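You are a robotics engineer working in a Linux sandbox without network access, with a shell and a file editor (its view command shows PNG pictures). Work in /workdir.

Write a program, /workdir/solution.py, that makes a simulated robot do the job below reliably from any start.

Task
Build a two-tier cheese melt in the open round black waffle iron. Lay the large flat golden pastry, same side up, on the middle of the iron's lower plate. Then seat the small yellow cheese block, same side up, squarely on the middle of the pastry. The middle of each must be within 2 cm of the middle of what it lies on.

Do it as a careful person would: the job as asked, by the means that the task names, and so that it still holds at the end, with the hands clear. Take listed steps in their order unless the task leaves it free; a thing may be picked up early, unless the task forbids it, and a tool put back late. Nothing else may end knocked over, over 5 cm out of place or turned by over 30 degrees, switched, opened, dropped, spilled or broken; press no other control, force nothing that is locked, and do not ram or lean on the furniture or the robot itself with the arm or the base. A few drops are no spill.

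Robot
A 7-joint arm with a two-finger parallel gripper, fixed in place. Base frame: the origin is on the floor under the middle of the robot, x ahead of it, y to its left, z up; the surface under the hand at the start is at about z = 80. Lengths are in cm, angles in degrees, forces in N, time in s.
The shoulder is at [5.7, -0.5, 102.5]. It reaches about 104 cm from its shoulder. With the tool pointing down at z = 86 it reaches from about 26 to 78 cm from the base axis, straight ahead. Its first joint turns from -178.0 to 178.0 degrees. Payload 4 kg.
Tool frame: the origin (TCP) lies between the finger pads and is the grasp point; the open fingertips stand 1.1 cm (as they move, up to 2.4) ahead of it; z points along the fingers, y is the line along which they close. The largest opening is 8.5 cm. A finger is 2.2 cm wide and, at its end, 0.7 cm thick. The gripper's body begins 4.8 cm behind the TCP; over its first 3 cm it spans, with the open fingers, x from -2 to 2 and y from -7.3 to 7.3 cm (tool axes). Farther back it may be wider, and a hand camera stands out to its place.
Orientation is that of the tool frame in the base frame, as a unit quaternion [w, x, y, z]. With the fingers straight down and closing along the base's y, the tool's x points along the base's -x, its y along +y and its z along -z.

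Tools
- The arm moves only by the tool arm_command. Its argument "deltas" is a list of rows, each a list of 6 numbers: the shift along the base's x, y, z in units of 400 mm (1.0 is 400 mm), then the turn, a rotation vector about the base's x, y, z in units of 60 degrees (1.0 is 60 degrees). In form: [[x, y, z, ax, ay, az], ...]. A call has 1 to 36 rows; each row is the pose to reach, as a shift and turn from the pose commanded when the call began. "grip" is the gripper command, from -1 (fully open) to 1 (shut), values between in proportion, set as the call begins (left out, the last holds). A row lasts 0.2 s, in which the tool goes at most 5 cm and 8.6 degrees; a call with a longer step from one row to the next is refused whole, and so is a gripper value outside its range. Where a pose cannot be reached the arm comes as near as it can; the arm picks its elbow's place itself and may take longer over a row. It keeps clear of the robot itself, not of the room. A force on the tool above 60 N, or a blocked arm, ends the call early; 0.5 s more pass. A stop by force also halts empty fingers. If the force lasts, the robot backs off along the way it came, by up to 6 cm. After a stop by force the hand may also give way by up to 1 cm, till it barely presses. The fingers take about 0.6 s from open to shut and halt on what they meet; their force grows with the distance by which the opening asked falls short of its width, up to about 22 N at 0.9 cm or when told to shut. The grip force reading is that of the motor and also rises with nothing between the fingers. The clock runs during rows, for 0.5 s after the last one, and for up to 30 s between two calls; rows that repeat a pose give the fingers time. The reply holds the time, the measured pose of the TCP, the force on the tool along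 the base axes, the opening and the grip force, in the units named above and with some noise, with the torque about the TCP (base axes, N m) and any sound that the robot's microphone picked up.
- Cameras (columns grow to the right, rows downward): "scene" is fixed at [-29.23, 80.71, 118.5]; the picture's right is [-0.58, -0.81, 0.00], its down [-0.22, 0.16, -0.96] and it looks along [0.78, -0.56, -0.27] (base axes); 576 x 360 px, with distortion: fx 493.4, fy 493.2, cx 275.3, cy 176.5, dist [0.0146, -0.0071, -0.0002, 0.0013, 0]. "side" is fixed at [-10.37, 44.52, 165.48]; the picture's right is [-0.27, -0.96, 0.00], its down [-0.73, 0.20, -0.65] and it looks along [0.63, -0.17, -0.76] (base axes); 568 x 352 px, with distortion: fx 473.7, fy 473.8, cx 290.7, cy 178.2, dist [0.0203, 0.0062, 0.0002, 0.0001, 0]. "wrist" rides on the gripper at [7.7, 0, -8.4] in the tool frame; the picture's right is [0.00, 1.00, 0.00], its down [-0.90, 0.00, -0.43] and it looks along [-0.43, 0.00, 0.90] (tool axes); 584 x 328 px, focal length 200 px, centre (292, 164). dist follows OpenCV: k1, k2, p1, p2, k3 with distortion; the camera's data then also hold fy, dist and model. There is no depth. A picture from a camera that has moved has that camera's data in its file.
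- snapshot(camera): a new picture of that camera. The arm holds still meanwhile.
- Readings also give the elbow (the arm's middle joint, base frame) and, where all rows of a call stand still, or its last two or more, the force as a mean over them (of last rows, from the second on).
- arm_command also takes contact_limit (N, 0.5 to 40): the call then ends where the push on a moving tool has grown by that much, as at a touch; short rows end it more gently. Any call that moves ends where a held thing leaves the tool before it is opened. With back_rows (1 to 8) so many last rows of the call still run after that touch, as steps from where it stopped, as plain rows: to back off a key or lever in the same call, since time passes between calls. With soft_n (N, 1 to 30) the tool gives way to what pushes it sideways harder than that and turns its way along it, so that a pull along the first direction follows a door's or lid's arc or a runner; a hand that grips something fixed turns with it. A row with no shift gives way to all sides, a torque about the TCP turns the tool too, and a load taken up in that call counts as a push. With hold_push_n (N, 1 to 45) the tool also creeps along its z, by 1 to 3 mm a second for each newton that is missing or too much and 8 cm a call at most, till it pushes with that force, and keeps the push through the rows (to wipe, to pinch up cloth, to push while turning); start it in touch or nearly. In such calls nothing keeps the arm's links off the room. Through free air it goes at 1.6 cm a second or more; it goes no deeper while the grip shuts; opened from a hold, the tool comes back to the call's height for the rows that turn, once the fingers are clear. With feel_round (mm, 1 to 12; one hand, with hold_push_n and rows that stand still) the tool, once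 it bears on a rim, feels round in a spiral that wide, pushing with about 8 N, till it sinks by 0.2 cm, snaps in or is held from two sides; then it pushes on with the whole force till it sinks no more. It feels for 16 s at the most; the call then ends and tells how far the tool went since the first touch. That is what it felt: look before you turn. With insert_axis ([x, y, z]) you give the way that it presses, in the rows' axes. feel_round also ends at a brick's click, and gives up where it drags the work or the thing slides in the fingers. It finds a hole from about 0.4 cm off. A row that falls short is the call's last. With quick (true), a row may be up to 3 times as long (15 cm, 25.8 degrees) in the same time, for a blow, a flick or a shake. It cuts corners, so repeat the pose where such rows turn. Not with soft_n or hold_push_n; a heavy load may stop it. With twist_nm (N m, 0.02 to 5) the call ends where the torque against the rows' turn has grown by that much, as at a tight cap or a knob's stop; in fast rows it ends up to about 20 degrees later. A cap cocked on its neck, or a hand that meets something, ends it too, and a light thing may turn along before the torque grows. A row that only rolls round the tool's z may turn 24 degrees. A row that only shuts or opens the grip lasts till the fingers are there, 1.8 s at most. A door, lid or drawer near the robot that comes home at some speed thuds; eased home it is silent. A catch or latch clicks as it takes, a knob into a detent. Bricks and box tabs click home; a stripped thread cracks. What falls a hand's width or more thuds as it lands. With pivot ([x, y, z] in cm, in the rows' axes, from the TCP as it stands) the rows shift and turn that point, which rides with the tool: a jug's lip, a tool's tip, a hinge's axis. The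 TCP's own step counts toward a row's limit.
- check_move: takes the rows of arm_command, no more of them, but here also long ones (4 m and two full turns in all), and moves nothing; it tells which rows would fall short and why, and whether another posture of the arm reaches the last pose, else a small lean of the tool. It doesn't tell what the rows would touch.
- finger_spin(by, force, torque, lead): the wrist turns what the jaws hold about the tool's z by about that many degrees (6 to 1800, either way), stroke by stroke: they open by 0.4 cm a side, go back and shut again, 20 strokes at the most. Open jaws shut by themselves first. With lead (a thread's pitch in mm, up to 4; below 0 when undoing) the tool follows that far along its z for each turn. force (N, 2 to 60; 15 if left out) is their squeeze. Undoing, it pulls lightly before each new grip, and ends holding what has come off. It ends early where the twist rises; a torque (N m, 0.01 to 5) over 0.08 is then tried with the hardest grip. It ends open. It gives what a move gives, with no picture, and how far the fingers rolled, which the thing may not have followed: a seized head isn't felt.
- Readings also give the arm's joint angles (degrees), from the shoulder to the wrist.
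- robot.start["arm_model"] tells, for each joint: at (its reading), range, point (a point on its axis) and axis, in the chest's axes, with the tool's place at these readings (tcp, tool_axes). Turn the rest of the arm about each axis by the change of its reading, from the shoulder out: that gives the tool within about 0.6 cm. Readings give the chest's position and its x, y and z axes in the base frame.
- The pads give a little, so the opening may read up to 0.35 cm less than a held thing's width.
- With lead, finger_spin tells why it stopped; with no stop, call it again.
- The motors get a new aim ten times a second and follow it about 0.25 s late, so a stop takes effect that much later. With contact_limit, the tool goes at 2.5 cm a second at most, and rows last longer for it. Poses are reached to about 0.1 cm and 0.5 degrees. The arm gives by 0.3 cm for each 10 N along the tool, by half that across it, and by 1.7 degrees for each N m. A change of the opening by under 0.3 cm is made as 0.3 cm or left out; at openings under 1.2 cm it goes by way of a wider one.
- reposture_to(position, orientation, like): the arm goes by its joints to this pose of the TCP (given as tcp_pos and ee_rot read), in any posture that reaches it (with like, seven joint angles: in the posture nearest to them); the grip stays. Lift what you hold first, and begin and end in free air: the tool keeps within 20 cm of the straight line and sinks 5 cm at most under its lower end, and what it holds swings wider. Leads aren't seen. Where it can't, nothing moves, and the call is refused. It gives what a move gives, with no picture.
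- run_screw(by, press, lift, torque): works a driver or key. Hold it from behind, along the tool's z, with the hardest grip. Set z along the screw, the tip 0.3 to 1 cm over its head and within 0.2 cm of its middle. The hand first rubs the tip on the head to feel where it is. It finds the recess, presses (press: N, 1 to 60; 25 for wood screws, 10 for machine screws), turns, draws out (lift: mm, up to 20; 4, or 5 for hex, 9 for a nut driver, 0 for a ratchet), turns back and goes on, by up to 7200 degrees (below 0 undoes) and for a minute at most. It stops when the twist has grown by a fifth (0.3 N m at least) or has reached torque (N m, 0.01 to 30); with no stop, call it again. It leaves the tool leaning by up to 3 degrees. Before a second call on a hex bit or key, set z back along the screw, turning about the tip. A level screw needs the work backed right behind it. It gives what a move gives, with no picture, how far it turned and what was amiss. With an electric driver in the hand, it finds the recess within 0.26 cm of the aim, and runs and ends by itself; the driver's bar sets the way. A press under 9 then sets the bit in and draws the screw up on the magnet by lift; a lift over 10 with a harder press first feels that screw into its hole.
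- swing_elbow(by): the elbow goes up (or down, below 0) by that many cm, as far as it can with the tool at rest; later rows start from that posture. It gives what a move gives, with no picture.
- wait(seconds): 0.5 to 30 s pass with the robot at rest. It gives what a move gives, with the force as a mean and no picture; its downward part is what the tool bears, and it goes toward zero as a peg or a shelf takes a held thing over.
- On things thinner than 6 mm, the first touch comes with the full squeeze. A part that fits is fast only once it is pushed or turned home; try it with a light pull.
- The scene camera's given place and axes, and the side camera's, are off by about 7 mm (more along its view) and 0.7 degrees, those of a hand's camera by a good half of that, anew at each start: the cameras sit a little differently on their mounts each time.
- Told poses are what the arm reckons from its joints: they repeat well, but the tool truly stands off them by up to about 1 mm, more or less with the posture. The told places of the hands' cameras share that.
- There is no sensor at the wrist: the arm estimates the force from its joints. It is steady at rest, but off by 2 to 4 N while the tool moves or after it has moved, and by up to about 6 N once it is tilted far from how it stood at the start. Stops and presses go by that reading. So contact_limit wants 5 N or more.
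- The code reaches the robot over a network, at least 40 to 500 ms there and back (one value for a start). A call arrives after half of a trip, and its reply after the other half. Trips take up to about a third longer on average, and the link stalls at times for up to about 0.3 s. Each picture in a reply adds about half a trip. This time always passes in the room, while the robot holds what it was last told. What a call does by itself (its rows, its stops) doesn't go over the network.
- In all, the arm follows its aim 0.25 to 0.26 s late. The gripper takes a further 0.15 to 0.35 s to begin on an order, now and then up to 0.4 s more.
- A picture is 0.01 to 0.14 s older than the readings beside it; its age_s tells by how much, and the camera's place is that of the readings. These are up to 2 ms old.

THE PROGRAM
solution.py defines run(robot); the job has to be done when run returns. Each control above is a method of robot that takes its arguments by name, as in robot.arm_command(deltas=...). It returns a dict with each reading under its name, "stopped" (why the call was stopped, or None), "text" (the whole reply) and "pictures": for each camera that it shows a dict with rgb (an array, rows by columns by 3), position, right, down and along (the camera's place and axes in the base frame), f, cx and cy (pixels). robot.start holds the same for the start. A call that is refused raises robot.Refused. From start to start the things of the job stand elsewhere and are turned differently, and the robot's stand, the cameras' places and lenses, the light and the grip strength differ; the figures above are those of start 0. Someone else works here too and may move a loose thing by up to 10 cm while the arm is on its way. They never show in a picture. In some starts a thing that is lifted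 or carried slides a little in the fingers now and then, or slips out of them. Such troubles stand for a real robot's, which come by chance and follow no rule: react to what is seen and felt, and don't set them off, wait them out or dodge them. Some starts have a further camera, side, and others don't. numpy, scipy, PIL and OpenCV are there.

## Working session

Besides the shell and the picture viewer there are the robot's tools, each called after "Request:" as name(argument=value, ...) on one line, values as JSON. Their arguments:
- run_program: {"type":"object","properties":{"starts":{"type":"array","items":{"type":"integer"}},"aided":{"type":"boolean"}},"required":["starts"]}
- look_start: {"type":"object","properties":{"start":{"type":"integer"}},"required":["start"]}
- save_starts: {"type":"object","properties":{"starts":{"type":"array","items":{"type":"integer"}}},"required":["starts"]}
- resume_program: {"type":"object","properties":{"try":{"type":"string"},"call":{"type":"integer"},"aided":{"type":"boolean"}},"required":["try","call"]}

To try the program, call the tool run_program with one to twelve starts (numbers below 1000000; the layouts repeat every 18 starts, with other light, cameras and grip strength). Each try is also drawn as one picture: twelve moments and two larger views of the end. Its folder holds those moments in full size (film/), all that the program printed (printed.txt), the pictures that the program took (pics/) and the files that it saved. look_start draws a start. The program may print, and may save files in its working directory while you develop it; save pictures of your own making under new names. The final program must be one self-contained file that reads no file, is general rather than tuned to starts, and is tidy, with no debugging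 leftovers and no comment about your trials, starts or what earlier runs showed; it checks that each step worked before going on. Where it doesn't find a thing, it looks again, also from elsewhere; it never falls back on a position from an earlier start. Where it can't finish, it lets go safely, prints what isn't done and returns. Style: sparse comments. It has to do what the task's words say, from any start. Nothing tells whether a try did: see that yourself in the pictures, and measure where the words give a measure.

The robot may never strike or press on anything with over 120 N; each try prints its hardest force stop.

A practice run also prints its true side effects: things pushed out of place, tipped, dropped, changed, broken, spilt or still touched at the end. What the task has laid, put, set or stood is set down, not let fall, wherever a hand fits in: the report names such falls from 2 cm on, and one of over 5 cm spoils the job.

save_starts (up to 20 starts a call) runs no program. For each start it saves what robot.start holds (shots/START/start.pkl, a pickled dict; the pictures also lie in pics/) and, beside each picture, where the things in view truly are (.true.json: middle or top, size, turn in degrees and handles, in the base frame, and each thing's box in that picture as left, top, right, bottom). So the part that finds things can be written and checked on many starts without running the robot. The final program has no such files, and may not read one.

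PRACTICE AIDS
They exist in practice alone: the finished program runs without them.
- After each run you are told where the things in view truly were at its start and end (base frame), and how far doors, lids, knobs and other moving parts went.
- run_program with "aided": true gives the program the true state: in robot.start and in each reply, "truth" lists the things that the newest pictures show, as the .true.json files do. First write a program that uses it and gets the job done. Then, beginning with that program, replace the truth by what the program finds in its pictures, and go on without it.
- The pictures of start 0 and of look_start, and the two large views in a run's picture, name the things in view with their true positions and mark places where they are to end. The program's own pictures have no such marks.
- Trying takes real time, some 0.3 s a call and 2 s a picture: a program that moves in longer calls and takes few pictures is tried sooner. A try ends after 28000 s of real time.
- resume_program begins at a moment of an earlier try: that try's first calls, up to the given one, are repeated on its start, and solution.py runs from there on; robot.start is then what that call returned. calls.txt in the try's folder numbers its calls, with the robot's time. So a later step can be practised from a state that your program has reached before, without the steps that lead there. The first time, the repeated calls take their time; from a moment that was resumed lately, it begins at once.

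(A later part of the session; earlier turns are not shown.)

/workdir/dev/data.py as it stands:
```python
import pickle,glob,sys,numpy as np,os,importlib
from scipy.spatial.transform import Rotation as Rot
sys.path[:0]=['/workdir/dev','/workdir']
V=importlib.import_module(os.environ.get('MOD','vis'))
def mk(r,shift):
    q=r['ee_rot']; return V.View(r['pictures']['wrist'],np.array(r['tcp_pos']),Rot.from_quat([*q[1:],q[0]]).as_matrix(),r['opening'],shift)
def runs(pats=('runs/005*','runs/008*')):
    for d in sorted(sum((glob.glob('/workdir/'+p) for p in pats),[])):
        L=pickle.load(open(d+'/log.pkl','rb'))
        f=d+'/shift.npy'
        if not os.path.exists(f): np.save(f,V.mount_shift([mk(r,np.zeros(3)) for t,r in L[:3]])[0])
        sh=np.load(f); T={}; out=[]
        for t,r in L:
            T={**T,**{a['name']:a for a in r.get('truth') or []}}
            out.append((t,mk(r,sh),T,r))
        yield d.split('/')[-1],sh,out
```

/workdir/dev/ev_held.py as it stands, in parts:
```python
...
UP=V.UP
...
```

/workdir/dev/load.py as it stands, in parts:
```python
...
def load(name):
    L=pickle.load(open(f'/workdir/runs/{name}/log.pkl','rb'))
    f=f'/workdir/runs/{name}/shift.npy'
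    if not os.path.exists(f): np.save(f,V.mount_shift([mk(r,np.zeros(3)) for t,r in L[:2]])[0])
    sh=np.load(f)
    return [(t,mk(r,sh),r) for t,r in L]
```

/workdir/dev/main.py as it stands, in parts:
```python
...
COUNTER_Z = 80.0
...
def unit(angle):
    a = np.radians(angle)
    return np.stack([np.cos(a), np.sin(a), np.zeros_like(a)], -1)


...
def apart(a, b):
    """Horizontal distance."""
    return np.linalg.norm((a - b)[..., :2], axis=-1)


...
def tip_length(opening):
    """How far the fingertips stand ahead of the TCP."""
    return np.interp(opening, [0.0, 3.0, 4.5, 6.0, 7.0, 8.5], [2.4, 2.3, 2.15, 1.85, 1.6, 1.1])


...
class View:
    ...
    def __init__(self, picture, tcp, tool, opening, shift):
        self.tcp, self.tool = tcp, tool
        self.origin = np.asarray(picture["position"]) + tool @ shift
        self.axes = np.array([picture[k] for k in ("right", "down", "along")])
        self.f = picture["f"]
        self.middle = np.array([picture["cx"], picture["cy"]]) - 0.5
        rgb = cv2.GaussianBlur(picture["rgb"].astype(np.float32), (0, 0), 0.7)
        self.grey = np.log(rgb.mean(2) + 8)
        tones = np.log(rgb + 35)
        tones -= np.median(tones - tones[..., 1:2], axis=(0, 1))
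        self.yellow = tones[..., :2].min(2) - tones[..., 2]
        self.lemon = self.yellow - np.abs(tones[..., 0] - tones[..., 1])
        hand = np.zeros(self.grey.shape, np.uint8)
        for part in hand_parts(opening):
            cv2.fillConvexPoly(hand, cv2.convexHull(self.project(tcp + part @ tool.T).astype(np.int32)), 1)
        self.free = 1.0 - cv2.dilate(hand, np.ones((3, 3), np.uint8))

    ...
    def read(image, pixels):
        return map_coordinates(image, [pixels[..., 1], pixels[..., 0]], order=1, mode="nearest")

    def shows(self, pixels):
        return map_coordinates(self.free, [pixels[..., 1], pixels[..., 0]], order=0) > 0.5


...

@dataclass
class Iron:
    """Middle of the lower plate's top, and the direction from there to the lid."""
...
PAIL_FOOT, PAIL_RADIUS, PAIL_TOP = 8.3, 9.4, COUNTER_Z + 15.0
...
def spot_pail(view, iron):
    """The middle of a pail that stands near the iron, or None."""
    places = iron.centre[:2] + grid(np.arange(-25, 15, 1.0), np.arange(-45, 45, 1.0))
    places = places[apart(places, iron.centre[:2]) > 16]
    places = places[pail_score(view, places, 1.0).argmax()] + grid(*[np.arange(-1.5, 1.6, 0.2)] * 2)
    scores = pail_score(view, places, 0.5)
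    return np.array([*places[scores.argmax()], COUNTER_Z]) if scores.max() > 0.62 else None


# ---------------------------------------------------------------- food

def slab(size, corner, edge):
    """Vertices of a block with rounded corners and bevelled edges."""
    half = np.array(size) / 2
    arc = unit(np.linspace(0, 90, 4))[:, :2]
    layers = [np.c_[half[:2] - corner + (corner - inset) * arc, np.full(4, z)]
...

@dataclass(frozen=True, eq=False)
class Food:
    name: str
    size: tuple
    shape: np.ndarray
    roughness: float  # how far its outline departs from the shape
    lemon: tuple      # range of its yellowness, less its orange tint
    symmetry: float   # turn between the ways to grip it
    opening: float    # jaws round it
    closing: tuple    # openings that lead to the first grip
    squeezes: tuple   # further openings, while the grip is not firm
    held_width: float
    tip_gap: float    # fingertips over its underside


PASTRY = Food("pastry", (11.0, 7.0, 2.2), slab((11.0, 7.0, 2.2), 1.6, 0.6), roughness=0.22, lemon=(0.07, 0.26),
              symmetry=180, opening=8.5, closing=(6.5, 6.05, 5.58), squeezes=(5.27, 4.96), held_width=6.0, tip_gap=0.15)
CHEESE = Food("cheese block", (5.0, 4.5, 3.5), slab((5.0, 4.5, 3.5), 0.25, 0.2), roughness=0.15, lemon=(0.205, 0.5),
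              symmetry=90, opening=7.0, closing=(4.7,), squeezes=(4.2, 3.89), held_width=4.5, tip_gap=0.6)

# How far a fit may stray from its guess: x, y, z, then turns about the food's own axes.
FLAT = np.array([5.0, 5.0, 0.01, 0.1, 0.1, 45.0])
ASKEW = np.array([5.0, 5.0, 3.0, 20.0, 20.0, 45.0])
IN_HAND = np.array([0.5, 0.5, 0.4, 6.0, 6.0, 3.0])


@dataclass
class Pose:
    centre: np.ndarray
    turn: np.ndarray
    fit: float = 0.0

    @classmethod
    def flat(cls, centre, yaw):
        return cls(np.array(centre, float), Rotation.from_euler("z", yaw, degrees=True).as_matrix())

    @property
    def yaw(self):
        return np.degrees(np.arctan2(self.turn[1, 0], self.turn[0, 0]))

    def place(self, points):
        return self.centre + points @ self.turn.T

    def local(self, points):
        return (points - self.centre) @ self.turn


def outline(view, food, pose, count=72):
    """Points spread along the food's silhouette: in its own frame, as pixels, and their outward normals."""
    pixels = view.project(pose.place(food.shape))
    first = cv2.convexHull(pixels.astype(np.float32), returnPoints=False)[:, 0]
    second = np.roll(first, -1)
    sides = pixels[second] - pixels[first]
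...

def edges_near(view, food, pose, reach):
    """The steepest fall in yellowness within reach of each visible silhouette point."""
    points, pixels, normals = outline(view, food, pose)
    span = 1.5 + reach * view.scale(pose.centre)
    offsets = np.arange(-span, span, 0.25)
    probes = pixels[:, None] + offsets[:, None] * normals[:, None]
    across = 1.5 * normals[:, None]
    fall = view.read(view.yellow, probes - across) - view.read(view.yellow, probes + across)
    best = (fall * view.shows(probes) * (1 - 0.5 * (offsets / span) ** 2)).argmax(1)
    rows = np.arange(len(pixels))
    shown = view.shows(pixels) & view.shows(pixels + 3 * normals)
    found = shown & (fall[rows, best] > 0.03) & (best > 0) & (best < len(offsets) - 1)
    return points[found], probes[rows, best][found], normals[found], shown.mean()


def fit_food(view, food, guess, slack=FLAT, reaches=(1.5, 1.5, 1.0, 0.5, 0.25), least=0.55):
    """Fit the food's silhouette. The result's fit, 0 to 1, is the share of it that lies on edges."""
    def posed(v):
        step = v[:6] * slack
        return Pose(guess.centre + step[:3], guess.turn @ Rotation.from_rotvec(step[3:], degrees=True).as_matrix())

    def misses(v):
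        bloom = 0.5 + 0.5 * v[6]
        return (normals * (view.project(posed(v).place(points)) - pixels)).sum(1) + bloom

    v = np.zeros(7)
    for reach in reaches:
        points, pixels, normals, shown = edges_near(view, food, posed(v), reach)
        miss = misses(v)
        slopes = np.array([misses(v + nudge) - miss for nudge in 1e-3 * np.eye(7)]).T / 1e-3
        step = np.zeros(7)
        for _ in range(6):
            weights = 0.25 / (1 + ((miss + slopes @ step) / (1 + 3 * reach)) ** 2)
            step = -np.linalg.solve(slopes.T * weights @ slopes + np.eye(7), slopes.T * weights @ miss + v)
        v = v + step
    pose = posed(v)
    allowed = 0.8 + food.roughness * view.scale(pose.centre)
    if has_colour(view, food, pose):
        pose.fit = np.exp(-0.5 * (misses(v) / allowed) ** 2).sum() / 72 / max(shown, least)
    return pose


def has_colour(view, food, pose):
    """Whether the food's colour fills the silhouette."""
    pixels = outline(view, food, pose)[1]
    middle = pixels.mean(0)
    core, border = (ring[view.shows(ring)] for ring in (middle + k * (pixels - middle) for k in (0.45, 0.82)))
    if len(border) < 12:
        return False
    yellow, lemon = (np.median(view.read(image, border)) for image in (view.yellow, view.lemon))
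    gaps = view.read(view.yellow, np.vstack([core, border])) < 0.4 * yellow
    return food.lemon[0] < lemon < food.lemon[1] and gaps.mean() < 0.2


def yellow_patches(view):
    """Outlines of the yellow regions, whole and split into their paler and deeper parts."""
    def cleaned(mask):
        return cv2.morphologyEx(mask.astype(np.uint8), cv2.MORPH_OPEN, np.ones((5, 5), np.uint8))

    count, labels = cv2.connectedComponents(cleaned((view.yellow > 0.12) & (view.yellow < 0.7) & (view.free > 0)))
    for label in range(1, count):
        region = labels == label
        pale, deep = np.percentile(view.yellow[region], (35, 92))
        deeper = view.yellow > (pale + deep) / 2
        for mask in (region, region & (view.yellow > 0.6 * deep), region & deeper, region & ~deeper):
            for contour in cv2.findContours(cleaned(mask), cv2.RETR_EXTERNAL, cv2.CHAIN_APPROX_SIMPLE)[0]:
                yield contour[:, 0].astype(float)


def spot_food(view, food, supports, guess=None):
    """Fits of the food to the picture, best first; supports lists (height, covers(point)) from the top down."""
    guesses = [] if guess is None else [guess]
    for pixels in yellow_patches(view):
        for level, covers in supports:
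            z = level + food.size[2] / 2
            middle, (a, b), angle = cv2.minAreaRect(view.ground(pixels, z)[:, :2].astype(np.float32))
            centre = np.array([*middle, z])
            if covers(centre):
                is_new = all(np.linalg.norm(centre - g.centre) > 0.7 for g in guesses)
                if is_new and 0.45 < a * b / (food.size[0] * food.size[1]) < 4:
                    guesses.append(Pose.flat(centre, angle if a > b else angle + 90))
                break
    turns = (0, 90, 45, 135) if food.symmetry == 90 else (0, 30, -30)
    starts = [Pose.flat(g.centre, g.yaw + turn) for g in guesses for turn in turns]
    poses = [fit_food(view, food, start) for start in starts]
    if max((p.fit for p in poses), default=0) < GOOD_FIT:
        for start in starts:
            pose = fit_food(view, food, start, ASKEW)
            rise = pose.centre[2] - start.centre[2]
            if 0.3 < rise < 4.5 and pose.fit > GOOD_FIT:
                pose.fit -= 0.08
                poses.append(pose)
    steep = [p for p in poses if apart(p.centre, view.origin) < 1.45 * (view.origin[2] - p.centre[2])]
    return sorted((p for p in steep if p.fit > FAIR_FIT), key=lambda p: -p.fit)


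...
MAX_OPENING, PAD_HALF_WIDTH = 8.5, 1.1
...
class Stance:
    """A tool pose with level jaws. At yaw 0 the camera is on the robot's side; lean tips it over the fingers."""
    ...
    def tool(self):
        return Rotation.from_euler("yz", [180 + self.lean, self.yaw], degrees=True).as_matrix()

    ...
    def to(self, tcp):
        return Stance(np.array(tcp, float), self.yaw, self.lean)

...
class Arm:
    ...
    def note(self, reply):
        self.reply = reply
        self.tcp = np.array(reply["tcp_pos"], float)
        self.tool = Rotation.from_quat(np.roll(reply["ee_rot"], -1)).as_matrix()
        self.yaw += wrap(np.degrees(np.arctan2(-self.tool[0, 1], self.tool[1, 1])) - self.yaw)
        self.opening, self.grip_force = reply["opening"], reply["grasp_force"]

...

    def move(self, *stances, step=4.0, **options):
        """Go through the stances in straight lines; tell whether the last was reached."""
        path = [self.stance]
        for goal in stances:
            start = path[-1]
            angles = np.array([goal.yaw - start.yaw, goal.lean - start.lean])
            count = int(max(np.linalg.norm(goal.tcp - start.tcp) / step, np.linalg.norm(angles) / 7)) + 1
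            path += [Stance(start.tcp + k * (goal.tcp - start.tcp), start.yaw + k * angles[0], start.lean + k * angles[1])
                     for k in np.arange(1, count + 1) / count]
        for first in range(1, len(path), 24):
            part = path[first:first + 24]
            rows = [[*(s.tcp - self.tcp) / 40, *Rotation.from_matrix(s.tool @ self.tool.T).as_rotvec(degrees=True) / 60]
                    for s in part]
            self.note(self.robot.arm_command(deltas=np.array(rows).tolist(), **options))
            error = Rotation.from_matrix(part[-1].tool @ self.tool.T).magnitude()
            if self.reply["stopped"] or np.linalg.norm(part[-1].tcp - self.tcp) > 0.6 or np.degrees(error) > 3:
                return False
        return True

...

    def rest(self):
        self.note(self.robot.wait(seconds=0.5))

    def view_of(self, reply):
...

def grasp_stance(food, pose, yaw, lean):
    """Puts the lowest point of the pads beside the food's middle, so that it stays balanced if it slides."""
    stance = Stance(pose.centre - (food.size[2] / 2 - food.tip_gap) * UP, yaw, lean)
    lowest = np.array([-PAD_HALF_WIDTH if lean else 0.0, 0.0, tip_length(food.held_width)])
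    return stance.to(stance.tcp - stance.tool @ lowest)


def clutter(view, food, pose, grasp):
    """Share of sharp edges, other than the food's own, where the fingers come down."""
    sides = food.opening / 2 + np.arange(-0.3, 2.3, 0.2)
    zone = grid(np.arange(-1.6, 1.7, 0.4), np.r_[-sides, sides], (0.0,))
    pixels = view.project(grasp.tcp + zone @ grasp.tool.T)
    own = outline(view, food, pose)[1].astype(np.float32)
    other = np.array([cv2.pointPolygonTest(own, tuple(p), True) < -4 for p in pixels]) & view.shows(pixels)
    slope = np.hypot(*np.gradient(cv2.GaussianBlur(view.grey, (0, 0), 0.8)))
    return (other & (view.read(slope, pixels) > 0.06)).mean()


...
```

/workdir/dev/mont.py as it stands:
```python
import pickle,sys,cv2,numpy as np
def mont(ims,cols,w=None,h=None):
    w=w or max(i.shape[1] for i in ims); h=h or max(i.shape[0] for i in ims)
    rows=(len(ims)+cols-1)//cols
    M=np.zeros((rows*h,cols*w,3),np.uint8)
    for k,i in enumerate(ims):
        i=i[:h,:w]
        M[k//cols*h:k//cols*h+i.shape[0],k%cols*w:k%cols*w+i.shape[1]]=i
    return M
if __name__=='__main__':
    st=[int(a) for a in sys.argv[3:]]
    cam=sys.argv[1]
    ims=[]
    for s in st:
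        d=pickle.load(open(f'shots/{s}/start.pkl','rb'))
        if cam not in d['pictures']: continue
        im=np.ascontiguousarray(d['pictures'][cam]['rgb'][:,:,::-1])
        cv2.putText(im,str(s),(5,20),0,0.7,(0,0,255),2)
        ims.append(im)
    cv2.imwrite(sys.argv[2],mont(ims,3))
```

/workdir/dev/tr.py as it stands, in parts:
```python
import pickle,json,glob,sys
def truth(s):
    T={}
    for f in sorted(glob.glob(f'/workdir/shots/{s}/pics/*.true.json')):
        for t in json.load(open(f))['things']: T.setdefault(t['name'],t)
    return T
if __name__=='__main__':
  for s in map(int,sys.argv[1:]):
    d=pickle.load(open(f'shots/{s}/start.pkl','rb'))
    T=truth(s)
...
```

View /tmp/a.png

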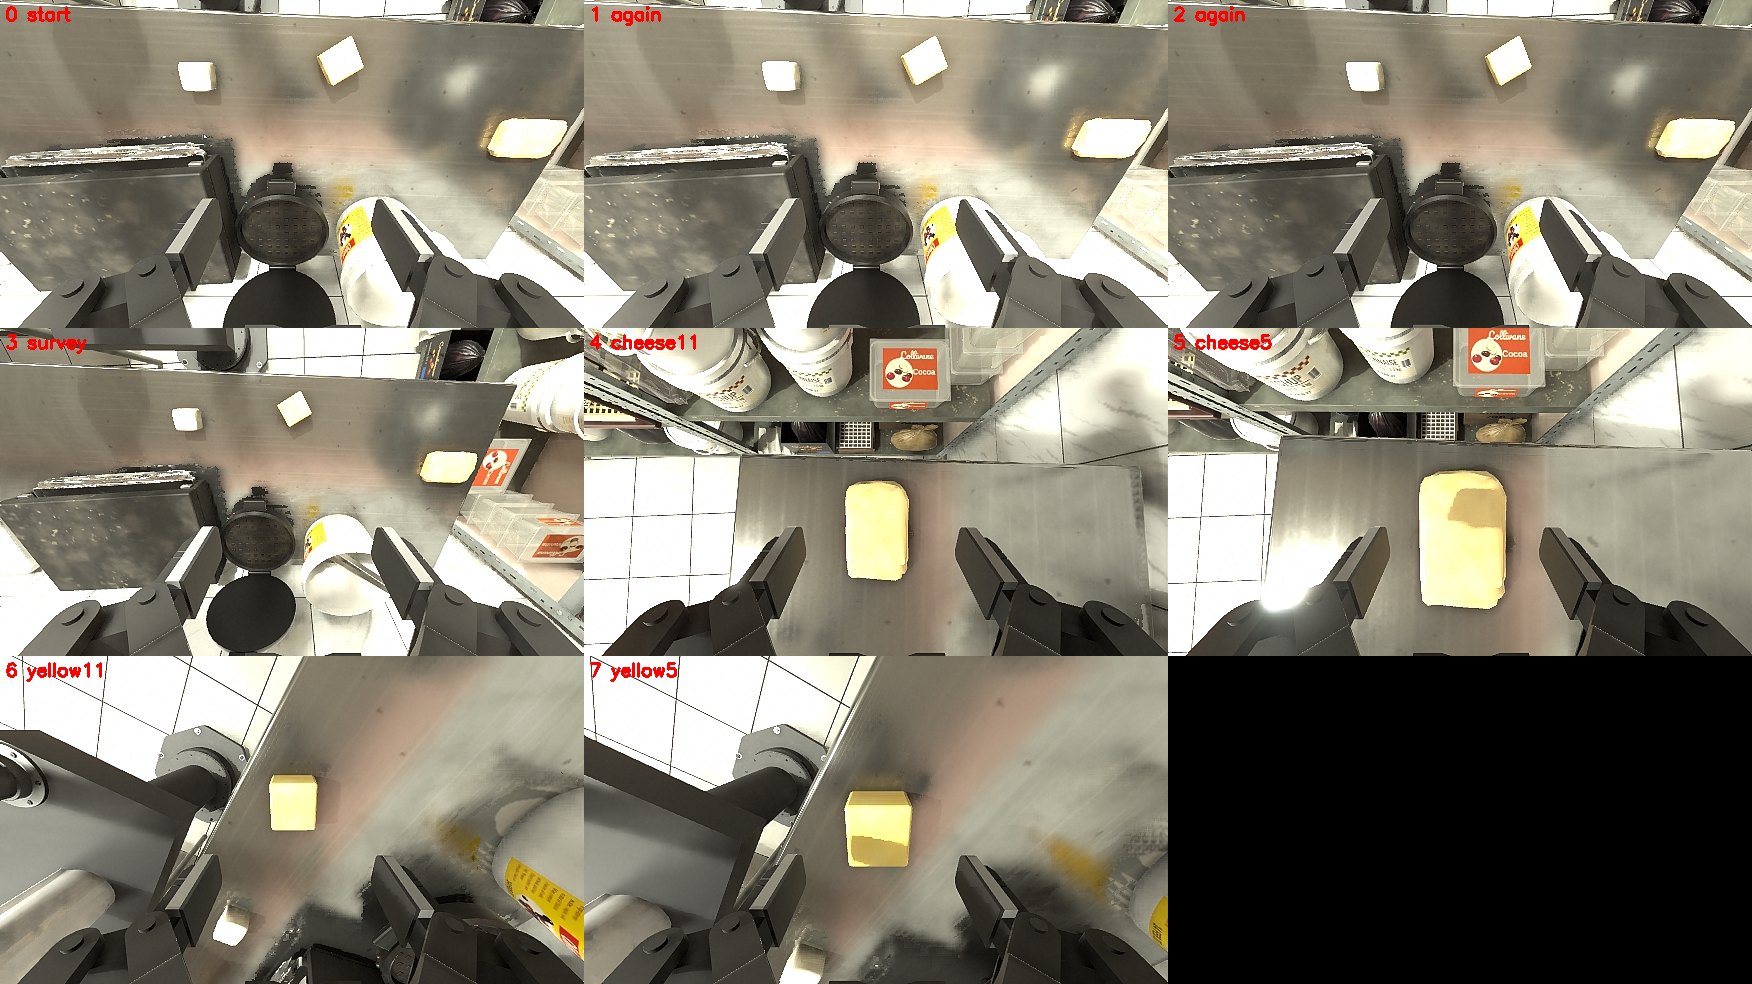

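```bash
cd /workdir; ls runs/023_start45; grep -n "PLAN\|NAME=" runs/023_start45/*.py 2>/dev/null | head; cat runs/023_start45/printed.txt | head -20; cat dev/ev_hue.py; cat dev/ev_plan.py
```

```text
calls.txt
film
film.png
log.pkl
pics
printed.txt
solution.py
950:NAME='yellow';FOOD=replace(CHEESE,tip_gap=0.35);Z0=81.7;HOME=(35,36);FAR=np.array([2,16,5.3]);PLAN=[(3.6,)]*14
960:    for asks in PLAN:
0.1 | 0.1
44.4 | 43.6 [-0.8 t0] 44.3 43.6 [-1.5 t19] 43.8 [-1.8 t24] 44.2 [-2.0 t28] 43.7
43.6 | 43.6 [-0.7 t0] 44.5 43.1 [-1.0 t5] 43.5 44.3 44.1
44.0 | 43.7 [-0.7 t0] 43.8 43.5 44.1 43.1 44.0
43.6 | 43.6 [-0.7 t0] 43.4 43.5 43.5 43.8 44.2
44.4 | 43.7 [-0.7 t0] 43.5 44.2 44.1 43.8 43.9
44.0 | 43.7 [-0.7 t0] 44.0 43.9 [-0.9 t3] 43.9 44.0 43.8
43.8 | 43.6 [-0.7 t0] 44.2 43.5 [-0.9 t4] 43.7 44.0 43.5 [-1.1 t7]
43.7 | 43.8 [-0.7 t0] 43.9 43.6 43.7 43.5 43.7
43.7 | 44.1 [-0.8 t0] 23.6 [-1.2 t7] 43.8 43.5 43.5 [-1.4 t11] 43.8
43.7 | 44.1 [-0.8 t0] 44.4 43.6 [-1.2 t11] 43.5 [-1.5 t14] 44.1 43.8
43.6 | 44.3 [-0.7 t1] 43.2 [-0.9 t3] 44.2 [-1.1 t8] 44.7 43.3 43.8
43.6 | 43.6 [-0.8 t0] 43.5 43.6 44.5 43.8 [-1.0 t4] 43.6
44.3 | 10.9 [-0.9 t0] 43.6 43.8 43.6 44.2 44.1
from data import *
import cv2,collections
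N={'cheese pastry':V.PASTRY,'yellow cheese block':V.CHEESE}
def stats(v,rgb,f,tr):
    rgb=cv2.GaussianBlur(rgb.astype(np.float32),(0,0),.7); tones=np.log(rgb+35); tones-=np.median(tones-tones[...,1:2],axis=(0,1))
    red=tones[...,0]-tones[...,1]
    pose=V.Pose.flat(tr['centre'],tr['yaw'])
    px,_=V.outline(v,f,pose); m=px.mean(0); ins=np.vstack([m+k*(px-m) for k in(.3,.6,.75)])
    ok=v.shows(ins)
    if ok.mean()<.7: return
    ins=ins[ok]; y=np.median(v.read(v.yellow,ins)); r=np.median(v.read(red,ins))
    return y,r,r/y,np.median(v.read(rgb[...,0],ins))
R=collections.defaultdict(list)
for name,sh,L in runs():
    o=collections.defaultdict(list)
    for t,v,T,r in L:
        for n,f in N.items():
            k=f.name[0]
            if t in('survey',k+'look',k+'near',k+'in',k+'placed'):
                s=stats(v,r['pictures']['wrist']['rgb'],f,T[n])
                if s: o[k].append(s)
    print(name,*[f"{k} y {np.min(a,0)[0]:.2f}-{np.max(a,0)[0]:.2f} r/y {np.min(a,0)[2]:.2f}-{np.max(a,0)[2]:.2f} R {np.max(a,0)[3]:.0f}|" for k,a in o.items()])
from tr import truth
for s in range(36):
    d=pickle.load(open(f'../shots/{s}/start.pkl','rb')); v=mk(d,np.zeros(3)); T=truth(s)
    print(s,[(f.name[0],np.round(x,2)) for n,f in N.items() if n in T for x in [stats(v,d['pictures']['wrist']['rgb'],f,T[n])] if x])
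import os; os.environ['MOD']='main'
from data import *
from tr import truth
import collections
rng=np.random.default_rng(0)
res=collections.Counter(); bad=[]
for s in range(18):
    T={**truth(s+18),**truth(s)}
    I=V.Iron(np.array(T['waffle iron plate']['top']),0.); pail=I.centre+[2.5,20.3,0]
    t=T['cheese pastry']
    for k in range(61):
        d=0 if k==0 else rng.uniform(4,10); c=np.array(t['centre'])+d*V.unit(rng.uniform(0,360)); pose=V.Pose.flat(c,t['yaw']+(rng.uniform(-15,15) if k else 0))
        pts=pose.place(V.PASTRY.shape)
        if V.apart(pts,pail).min()<9.5 or V.apart(c,pail)<13 or V.apart(pts,I.centre).min()<11: continue
        opts=[]
        for cost,g in V.grasps(V.PASTRY,pose):
            way=[g.raised(h) for h in np.linspace(0,11,5)]
            cr=max(V.crowding(V.PASTRY,x,I,pail) for x in way)
            pen=-9
            for x in way:
                p=x.tcp+np.vstack([*V.hand_parts(8.5),V.HAND_BULK])@x.tool.T
                pen=max(pen,(np.interp(p[:,2],(80,91),(8.3,9.4))-V.apart(p,pail))[p[:,2]<95.5].max(initial=-9))
            opts.append((cost+cr+abs(g.yaw)/150,pen,g))
        if not opts: res['none']+=1; bad.append((s,c.round(0),'none')); continue
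        b=min(opts,key=lambda a:a[0])
        if k==0: print(s,c,I.centre,round(b[0],1),round(b[1],1),round(b[2].yaw),b[2].lean)
        res['ok' if b[1]<0 else 'graze' if b[1]<1 else 'hit']+=1
        if b[1]>1: bad.append((s,(c-pail)[:2].round(0),round(b[1],1),round(b[2].yaw),b[2].lean))
print(res)
for b in bad[::2]: print(b)
```

```bash
cd /workdir; wc -l dev/main.py solution.py; diff dev/main.py dev/main_v2.py | head -40; cp dev/main.py dev/main_v3.py; python3 - <<'E'
import pickle,numpy as np
L=pickle.load(open('runs/023_start45/log.pkl','rb'))
print(sorted(set(round(r['opening'],2) for t,r in L if t=='held')))
for run in ('021_start45','022_start45'):
    L=pickle.load(open(f'runs/{run}/log.pkl','rb'))
    print(sorted(set(round(r['opening'],2) for t,r in L if t=='held')))
E
```

```text
  949 dev/main.py
  966 solution.py
 1915 total
260c260
<               symmetry=180, opening=8.5, closing=(6.5, 6.05, 5.58), squeezes=(5.27, 4.96), held_width=6.0, tip_gap=0.15)
---
>               symmetry=180, opening=8.5, closing=(6.5, 6.05, 5.58), squeezes=(5.27, 4.96), held_width=5.7, tip_gap=0.15)
405c405
< MAX_OPENING, PAD_HALF_WIDTH = 8.5, 1.1
---
> MAX_OPENING = 8.5
503,506c503,505
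<     """Puts the lowest point of the pads beside the food's middle, so that it stays balanced if it slides."""
<     stance = Stance(pose.centre - (food.size[2] / 2 - food.tip_gap) * UP, yaw, lean)
<     lowest = np.array([-PAD_HALF_WIDTH if lean else 0.0, 0.0, tip_length(food.held_width)])
<     return stance.to(stance.tcp - stance.tool @ lowest)
---
>     tilt = np.radians(lean)
>     tip_drop = tip_length(food.held_width) * np.cos(tilt) + 1.1 * np.sin(tilt)
>     return Stance(pose.centre, yaw, lean).back((tip_drop + food.tip_gap - food.size[2] / 2) / np.cos(tilt))
[4.92, 4.96]
[5.84, 5.88, 5.92, 6.2]
[5.84, 5.88, 5.92, 5.96]
```

```bash
cd /workdir; for r in 021_start45 022_start45 020_start37 019_start28; do echo == $r; cut -c1-200 runs/$r/printed.txt | head -16; done
```

```text
== 021_start45
0.2 2.5 4.3 4.3 3.8 | 3.8 [-1.4 t0] 3.1 4.0 3.7 3.7 [-1.5 t3] 3.4
1.0 2.7 4.1 4.3 4.1 | 3.5 [-1.3 t0] 6.1 [-2.7 t47] 3.1 [-2.8 t51] 2.9 2.7 3.5 [-2.8 t48]
1.0 3.1 3.8 4.2 4.5 | 3.5 [-1.3 t1] 3.7 3.4 3.4 3.8 3.5
1.0 3.2 4.2 4.6 4.1 | 3.7 [-1.3 t1] 3.7 3.7 [-1.7 t3] 3.4 3.5 3.5
0.8 2.5 4.0 4.2 4.0 | 4.0 [-1.4 t0] 4.0 4.1 3.9 3.7 3.1
0.6 3.1 3.6 3.9 3.7 | 3.6 [-1.3 t0] 4.3 0.2L
0.8 2.6 3.8 3.8 3.8 | 3.3 [-1.3 t0] 4.1 3.3 [-1.8 t3] 3.5L [-2.0 t11] 3.3 3.4 [-1.8 t10]
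1.1L 3.0 4.1 3.7 3.3 | 3.7 [-1.5 t1] 4.5 [-2.8 t50] 2.6 3.2 3.0 3.1
1.3L 2.5 3.9 4.2 4.0 | 3.5 [-1.7 t10] 0.6 [-2.9 t49] 3.4 [-3.0 t46] 3.1 3.1 3.0
== 022_start45
0.5 2.6L 2.6 2.1 2.6 | 1.4 [-1.2 t8] 1.8 [-1.5 t11] 1.8 2.2 1.8 1.9
0.1L 2.0 3.2 3.2 2.8 | 2.5 [-1.6 t8] 2.0 2.2 [-1.9 t9] 1.9L [-5.4 t13] 0.1
0.8 2.2 2.9 2.9 2.9 | 3.0 [-1.3 t3] 3.1 [-1.5 t8] 2.3 [-1.6 t14] 3.0 2.1 2.0
0.3L 1.8 2.8 2.9 2.9 | 3.0 [-1.3 t4] 2.1 2.3 [-1.5 t4] 2.4 [-1.8 t8] 2.1 2.3
0.7 2.0 3.1 2.7 3.2 | 2.7 [-1.5 t10] 2.8 2.3 2.8 2.6 2.2
0.5 1.4L 3.0 3.0 2.7 | 2.4 [-1.2 t0] 3.0 0.0L
0.0 2.1 3.1 3.0 2.7 | 2.5 [-1.2 t0] 2.2 2.1 2.5 2.4 2.7
0.8 1.9L 2.9 2.9 2.7 | 2.7 [-1.4 t5] 2.4 2.9 [-1.7 t10] 2.3 [-1.9 t11] 2.8 2.7
0.2 2.3 2.7 3.2 3.1 | 2.7 [-1.2 t3] 2.5 [-1.4 t8] 2.0 [-1.7 t14] 2.6 3.6L [-2.6 t47] 2.6 [-2.7 t53]
0.4 1.6 2.9 3.3 3.7 | 2.6 [-1.2 t1] 3.0 2.8 [-1.4 t4] 2.7 2.6 2.8 [-1.5 t9]
0.3L 1.5 2.8 2.4 2.5 | 1.8 [-1.2 t0] 2.5 [-1.4 t0] 1.6 2.7 [-1.2 t0] 2.6 [-1.4 t0] 2.1
0.8 1.1L 2.9L 2.2 2.8 | 2.1 [-1.5 t9] 2.3 2.4 2.4 2.2 2.0
0.2 1.4 2.9 2.6 3.5 | 1.8 [-1.2 t1] 0.0L
0.8 1.8 2.8 2.9 2.7 | 1.7 [-1.4 t9] 2.3 [-1.6 t15] 2.8 2.1 [-1.8 t21] 2.2 2.2
== 020_start37
(6.5, 6.19, 5.88) 6.55/1.1 6.22/2.4 6.92/0.0L 6.03/3.2 6.03/3.2 | 6.03/2.8 6.03/2.2 6.03/3.0 6.03/1.9 6.03/2.9 [ 0.   0.8 -1.3] 0
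(6.5, 6.19, 5.88) 6.55/1.0 6.22/2.3 5.85/18.6L 6.03/1.7 5.44/9.5 | 5.96/2.4 5.96/1.7 5.96/2.6 5.99/2.2 5.96/2.0 [ 0.   1.  -1.4] 1
(6.5, 6.19, 5.88) 6.51/0.3 6.10/1.5 5.96/2.9 5.96/2.6 5.96/2.9 | 5.92/2.1 5.92/2.1 5.92/2.5 5.92/2.2 5.92/2.1 [ 0.1  0.8 -1.2] 1
(6.5, 6.19, 5.88) 6.55/0.6 6.33/4.6L 7.10/0.0L 5.99/2.6 5.99/2.1 | 5.99/1.5 5.99/1.3 5.99/2.4 5.99/2.0 5.99/2.7 [ 0.   1.  -1.3] 0
(6.5, 6.19, 5.88) 6.51/1.0 6.10/2.0 5.96/2.3 5.96/2.7 5.96/3.4 | 5.92/2.3 5.92/2.2 5.92/2.3 5.92/3.0 5.92/1.9 [ 0.   0.9 -1.3] 0
(6.5, 6.19, 5.88) 6.55/0.6 6.14/2.2 5.96/2.2 5.96/2.6 5.96/3.2 | 5.96/2.4 5.96/2.0 5.96/2.2 5.96/2.1 5.96/2.6 [ 0.   0.7 -1.2] 0
== 019_start28
(6.5, 6.19, 5.88) 6.57/0.9L 6.35/1.6L 6.88/0.1 6.88/0.1 5.89/3.4 | 6.67/2.4L 5.89/0.0L [-0.2  1.2 -5.5] 0
(6.5, 6.19, 5.88) 6.45/0.9 6.29/0.8L 6.01/2.8 6.01/3.0 6.01/2.5 | 6.01/2.7 6.01/2.4 6.01/2.5 6.01/1.9 6.01/2.6 [-0.   0.9 -1.1] 0
(6.5, 6.19, 5.88) 6.48/1.7 6.17/2.0 5.92/3.0 5.92/2.6 5.92/3.1 | 5.92/3.1 5.92/2.4 5.92/2.6 5.92/2.8 5.92/2.8 [-0.1  0.7 -1.2] 0
(6.5, 6.19, 5.88) 6.51/0.2 6.32/1.0L 6.29/7.1L 5.80/3.3 5.83/2.8 | 5.80/2.9 5.80/2.6 5.80/2.6 5.80/2.7 5.80/2.8 [-0.1  1.  -1.1] 0
(6.5, 6.19, 5.88) 6.57/0.7 6.04/1.8 6.04/7.5L 6.08/6.2 5.89/1.3 | 5.89/2.2 5.95/2.8 5.89/1.8 5.89/1.7 5.89/1.3 [-0.1  0.9 -1.8] 9
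(6.5, 6.19, 5.88) 6.57/0.0 6.11/2.5 5.89/2.3 5.89/2.6 5.89/2.6 | 5.89/1.5 5.89/2.1 5.89/1.6 5.89/2.5 5.89/1.3 [-0.   0.8 -1.3] 0
```

```bash
cd /workdir; cat > /tmp/edit1.py <<'E'
import re
s=open('/workdir/dev/main.py').read()
def sub(a,b):
    global s
    assert s.count(a)==1,(s.count(a),a)
    s=s.replace(a,b)
def between(a,b,new):
    global s
    i=s.index(a); j=s.index(b,i); s=s[:i]+new+s[j:]

# camera
sub('''        self.yellow = tones[..., :2].min(2) - tones[..., 2]
        self.lemon = self.yellow - np.abs(tones[..., 0] - tones[..., 1])
''','''        red, green, blue = np.moveaxis(tones, 2, 0)
        glare = np.clip((rgb[..., 1] - 235) / 15, 0, 1)
        self.clipped = (rgb[..., 0] > 246).astype(np.float32)
        self.yellow = np.where(self.clipped, green, np.minimum(red, green)) - blue + 0.06 * glare
        self.yellow_or_glare = np.maximum(self.yellow, 0.3 * glare)
        self.lemon = self.yellow - np.abs(red - green)
''')

# food
between('@dataclass(frozen=True, eq=False)\nclass Food','@dataclass\nclass Pose','''@dataclass(frozen=True, eq=False)
class Food:
    name: str
    size: tuple
    shape: np.ndarray
    roughness: float  # how far its outline departs from the shape
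    lemon: tuple      # range of its yellowness, less its orange tint
    symmetry: float   # turn between the ways to grip it
    opening: float    # jaws round it
    closing: tuple    # openings that lead to the grip
    tighter: float    # opening for a grip that turns out weak
    tip_gap: float    # fingertips over its underside
    give: float       # how far the hand may sink on once the held food touches down


PASTRY = Food("pastry", (10.6, 6.8, 2.2), slab((10.6, 6.8, 2.2), 1.6, 0.6), roughness=0.22, lemon=(0.07, 0.26),
              symmetry=180, opening=8.5, closing=(6.5, 6.19, 5.88), tighter=5.57, tip_gap=0.15, give=5.0)
CHEESE = Food("cheese block", (5.0, 4.5, 3.5), slab((5.0, 4.5, 3.5), 0.25, 0.2), roughness=0.15, lemon=(0.205, 0.5),
              symmetry=90, opening=7.0, closing=(5.3, 3.6), tighter=3.2, tip_gap=0.35, give=0.3)
TIERS = (PASTRY, CHEESE)

# How far a fit may stray from its guess: x, y, z, then turns about the food's own axes.
FLAT = np.array([5.0, 5.0, 0.01, 0.1, 0.1, 45.0])
ASKEW = np.array([5.0, 5.0, 3.0, 20.0, 20.0, 45.0])
IN_HAND = np.array([0.5, 0.5, 0.5, 5.0, 10.0, 3.0])
GOOD_FIT, FAIR_FIT = 0.75, 0.6


''')
sub('''    def local(self, points):
        return (points - self.centre) @ self.turn
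''','''    def local(self, points):
        return (points - self.centre) @ self.turn

    def within(self, frame):
        return Pose(frame.local(self.centre), frame.turn.T @ self.turn)

    def carried_by(self, frame):
        return Pose(frame.place(self.centre), frame.turn @ self.turn)
''')
sub('''def edges_near(view, food, pose, reach):
    """The steepest fall in yellowness within reach of each visible silhouette point."""''','''def rings(view, food, pose):
    """Visible pixels within the silhouette: round its core, near its border and at its very edge."""
    pixels = outline(view, food, pose)[1]
    middle = pixels.mean(0)
    return [ring[view.shows(ring)] for ring in (middle + k * (pixels - middle) for k in (0.45, 0.82, 0.93))]


def tint(view, food, pose):
    """The image in which the food stands out. Glare counts as yellow only where it bleaches the food."""
    inside = np.vstack(rings(view, food, pose)[:2])
    bleached = view.read(view.yellow_or_glare, inside) - view.read(view.yellow, inside) > 0.12
    return view.yellow_or_glare if bleached.sum() > 0.25 * len(inside) else view.yellow


def has_colour(view, food, pose):
    """Whether the food's colour fills the silhouette."""
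    core, border, edge = rings(view, food, pose)
    if len(border) < 12:
        return False
    image = tint(view, food, pose)
    if (view.read(image, np.vstack([core, border])) < 0.4 * np.median(view.read(image, border))).mean() > 0.2:
        return False
    sound = border[view.read(view.clipped, border) < 0.5]
    if len(sound) > len(border) / 2:
        return food.lemon[0] < np.median(view.read(view.lemon, sound)) < food.lemon[1]
    return np.percentile(view.read(view.yellow, np.vstack([border, edge])), 85) > 0.18


def edges_near(view, image, food, pose, reach):
    """The steepest fall in the image within reach of each visible silhouette point."""''')
sub("fall = view.read(view.yellow, probes - across) - view.read(view.yellow, probes + across)","fall = view.read(image, probes - across) - view.read(image, probes + across)")
sub('''    v = np.zeros(7)
    for reach in reaches:
        points, pixels, normals, shown = edges_near(view, food, posed(v), reach)
''','''    image = tint(view, food, guess)
    v = np.zeros(7)
    for reach in reaches:
        points, pixels, normals, shown = edges_near(view, image, food, posed(v), reach)
''')
i=s.rindex('def has_colour'); j=s.index('def yellow_patches'); s=s[:i]+s[j:]
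between('def yellow_patches','def spot_food','''def yellow_patches(view):
    """Outlines of the yellow regions, whole and split into their paler and deeper parts, and of glaring ones."""
    def cleaned(mask):
        return cv2.morphologyEx((mask & (view.free > 0)).astype(np.uint8), cv2.MORPH_OPEN, np.ones((5, 5), np.uint8))

    masks = [view.yellow_or_glare > 0.2]
    count, labels = cv2.connectedComponents(cleaned((view.yellow > 0.12) & (view.yellow < 0.7)))
    for label in range(1, count):
        region = labels == label
        pale, deep = np.percentile(view.yellow[region], (35, 92))
        deeper = view.yellow > (pale + deep) / 2
        masks[-1:-1] = [region, region & (view.yellow > 0.6 * deep), region & deeper, region & ~deeper]
    for mask in masks:
        for contour in cv2.findContours(cleaned(mask), cv2.RETR_EXTERNAL, cv2.CHAIN_APPROX_SIMPLE)[0]:
            yield contour[:, 0].astype(float)


''')
sub('''    guesses = [] if guess is None else [guess]
    for pixels in yellow_patches(view):''','''    def is_steep(point):
        return apart(point, view.origin) < 1.45 * (view.origin[2] - point[2])

    guesses = [] if guess is None else [guess]
    for pixels in yellow_patches(view):''')
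sub("if is_new and 0.45 <","if is_new and is_steep(centre) and 0.45 <")
sub('''    steep = [p for p in poses if apart(p.centre, view.origin) < 1.45 * (view.origin[2] - p.centre[2])]
    return sorted((p for p in steep if p.fit > FAIR_FIT), key=lambda p: -p.fit)
''','''    return sorted((p for p in poses if p.fit > FAIR_FIT and is_steep(p.centre)), key=lambda p: -p.fit)


def spot_held(view, food, gripped):
    """The pose of a held food, which may have sunk or swung between the pads since it was gripped."""
    fits = []
    for swing, sink in ((0, 0.0), (0, 1.0), (20, 0.6), (-20, 0.6), (45, 1.2), (-45, 1.2)):
        turn = Rotation.from_rotvec(swing * view.tool[:, 1], degrees=True).as_matrix()
        guess = Pose(gripped.centre - sink * UP, turn @ gripped.turn)
        pose = fit_food(view, food, guess, IN_HAND, (1.0, 1.0, 0.6, 0.3), least=0.35)
        fits.append((pose.fit - abs(swing) / 1000 - sink / 50, pose))
    return max(fits, key=lambda fit: fit[0])[1]
''')
sub('''    return np.array([*places[scores.argmax()], COUNTER_Z]) if scores.max() > 0.62 else None
''','''    return np.array([*places[scores.argmax()], COUNTER_Z]) if scores.max() > 0.62 else None


def behind_pail(view, pail, point):
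    if pail is None:
        return False
    sight = np.linspace(view.origin, point, 30)
    return ((apart(sight, pail) < PAIL_FOOT) & (sight[:, 2] < PAIL_TOP)).any()
''')

# arm
sub('''    def move(self, *stances, step=4.0, **options):''','''    @property
    def frame(self):
        return Pose(self.tcp, self.tool)

    def move(self, *stances, step=4.0, **options):''')
sub('''    def rest(self):
        self.note(self.robot.wait(seconds=0.5))
''','''    def steady_grip(self):
        """The grip force, once the fingers have come to rest."""
        readings = [(self.opening, self.grip_force)]
        for _ in range(8):
            self.note(self.robot.wait(seconds=0.5))
            readings.append((self.opening, self.grip_force))
            if len(readings) > 2 and (np.ptp(readings[-3:], axis=0) < (0.1, 1.5)).all():
                break
        return np.median(readings[-3:], axis=0)[1]
''')
between('def grasp_stance','def clutter','''def grasp_stance(food, pose, yaw, lean):
    """Puts the lowest point of the pads beside the food's middle, so that it stays balanced if it slides."""
    stance = Stance(pose.centre - (food.size[2] / 2 - food.tip_gap) * UP, yaw, lean)
    lowest = np.array([-PAD_HALF_WIDTH if lean else 0.0, 0.0, tip_length(max(food.closing[-1], 4.5))])
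    return stance.to(stance.tcp - stance.tool @ lowest - (0.2 if lean else 0.0) * unit(yaw))


''')
open('/workdir/dev/main.py','w').write(s)
E
grep -n "off\b" dev/ev_held.py | head -3; python3 - <<'E'
import sys; sys.path.insert(0,'/workdir/dev')
import main_v3 as A, main_v2 as B, numpy as np
for lean in (30,46):
    p=A.Pose.flat([0,0,81.1],0)
    print(lean,A.grasp_stance(A.PASTRY,p,0,lean).tcp.round(2),B.grasp_stance(B.PASTRY,p,0,lean).tcp.round(2), A.grasp_stance(A.PASTRY,p,0,lean).tool.round(2).tolist())
E
```

```text
19:  for run,off in (('021_start45',0.72),('022_start45',0.0)):
25:        nom=V.Pose.flat(v.tcp-off*V.unit(yaw)-1.23*UP,yaw)
30 [-3.00e-02  0.00e+00  8.23e+01] [ 0.72  0.   82.35] [[-0.87, 0.0, -0.5], [0.0, 1.0, 0.0], [0.5, 0.0, -0.87]]
46 [ 0.57  0.   82.23] [ 1.21  0.   82.27] [[-0.69, 0.0, -0.72], [0.0, 1.0, 0.0], [0.72, 0.0, -0.69]]
```

```bash
cd /workdir/dev; cat > /tmp/fp.py <<'E'
import os,sys; os.environ['MOD']='main'; sys.path.insert(0,'/workdir/dev')
from data import *
import cv2,json
from mont import mont
ims=[]
for a in sys.argv[1:]:
    n,f=int(a[1:]),{'p':V.PASTRY,'c':V.CHEESE}[a[0]]
    r=pickle.load(open(f'/workdir/shots/{n}/start.pkl','rb')); v=mk(r,np.zeros(3))
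    im=cv2.resize(np.ascontiguousarray(r['pictures']['wrist']['rgb'][...,::-1]),None,fx=2,fy=2)
    T={t['name']:t for t in json.load(open(f'/workdir/shots/{n}/pics/000_wrist.true.json'))['things']}
    nm='cheese pastry' if a[0]=='p' else 'yellow cheese block'
    ps=[p for p in V.spot_food(v,f,[(80,lambda q:V.apart(q,V.SHOULDER)<100 and q[0]>12)]) if nm not in T or V.apart(p.centre,np.array(T[nm]['centre']))>2.5]
    if not ps: continue
    p=ps[0]; px=V.outline(v,f,p)[1]
    for q in px: cv2.circle(im,tuple((q*2+.5).astype(int)),1,(255,0,0) if v.shows(q[None])[0] else (0,0,255),-1)
    c=np.clip((px.mean(0)*2).astype(int),(200,130),(1168-200,656-130)); im=im[c[1]-130:c[1]+130,c[0]-200:c[0]+200].copy()
    cv2.putText(im,f'{a} {p.fit:.2f}',(5,20),0,.6,(0,0,255),2); ims.append(im)
cv2.imwrite('/tmp/a.png',mont(ims,4))
E
python3 /tmp/fp.py p201 p203 p237 p229 p265 p266 p10 p207 p251 p17 c2 c279 c245 c27 c4 c3
```

```text
(no output)
```

View /tmp/a.png

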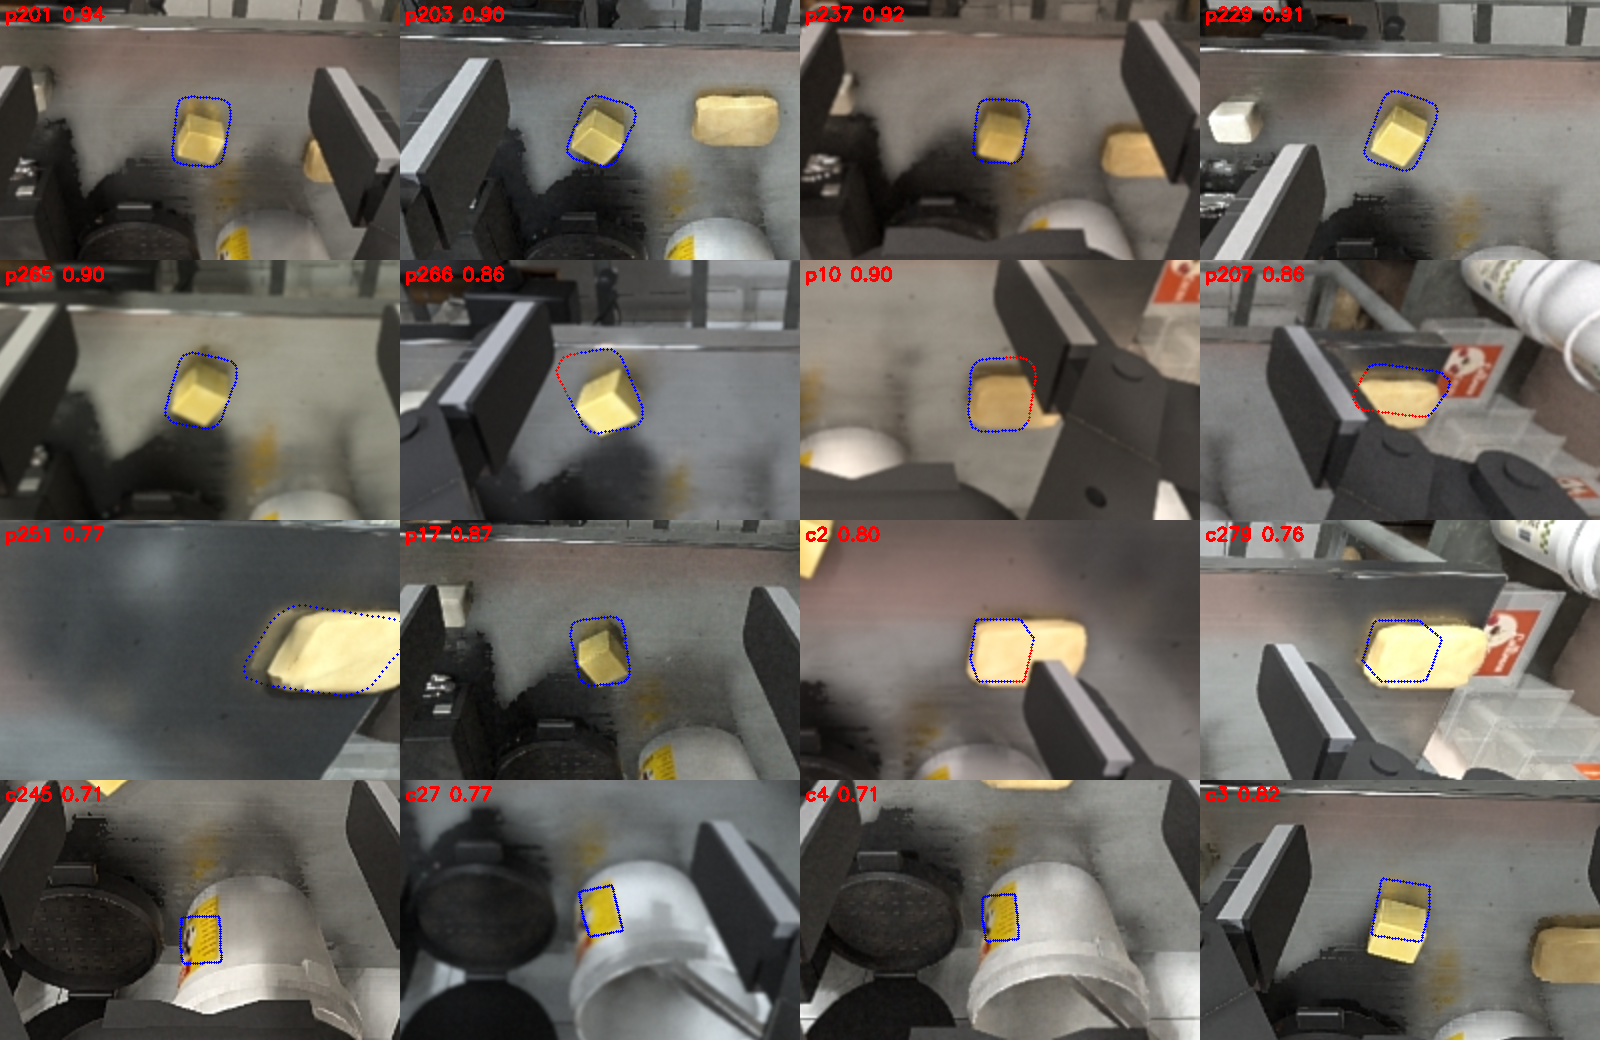

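```bash
cd /workdir; sed -i 's/return ((apart(sight, pail) < PAIL_FOOT) \& /return ((apart(sight, pail) < PAIL_RADIUS + 0.3) \& /' dev/main.py; grep -n "apart(sight" dev/main.py; cat dev/main.py dev/wrap.py > solution.py
```

```text
241:    return ((apart(sight, pail) < PAIL_RADIUS + 0.3) & (sight[:, 2] < PAIL_TOP)).any()
```

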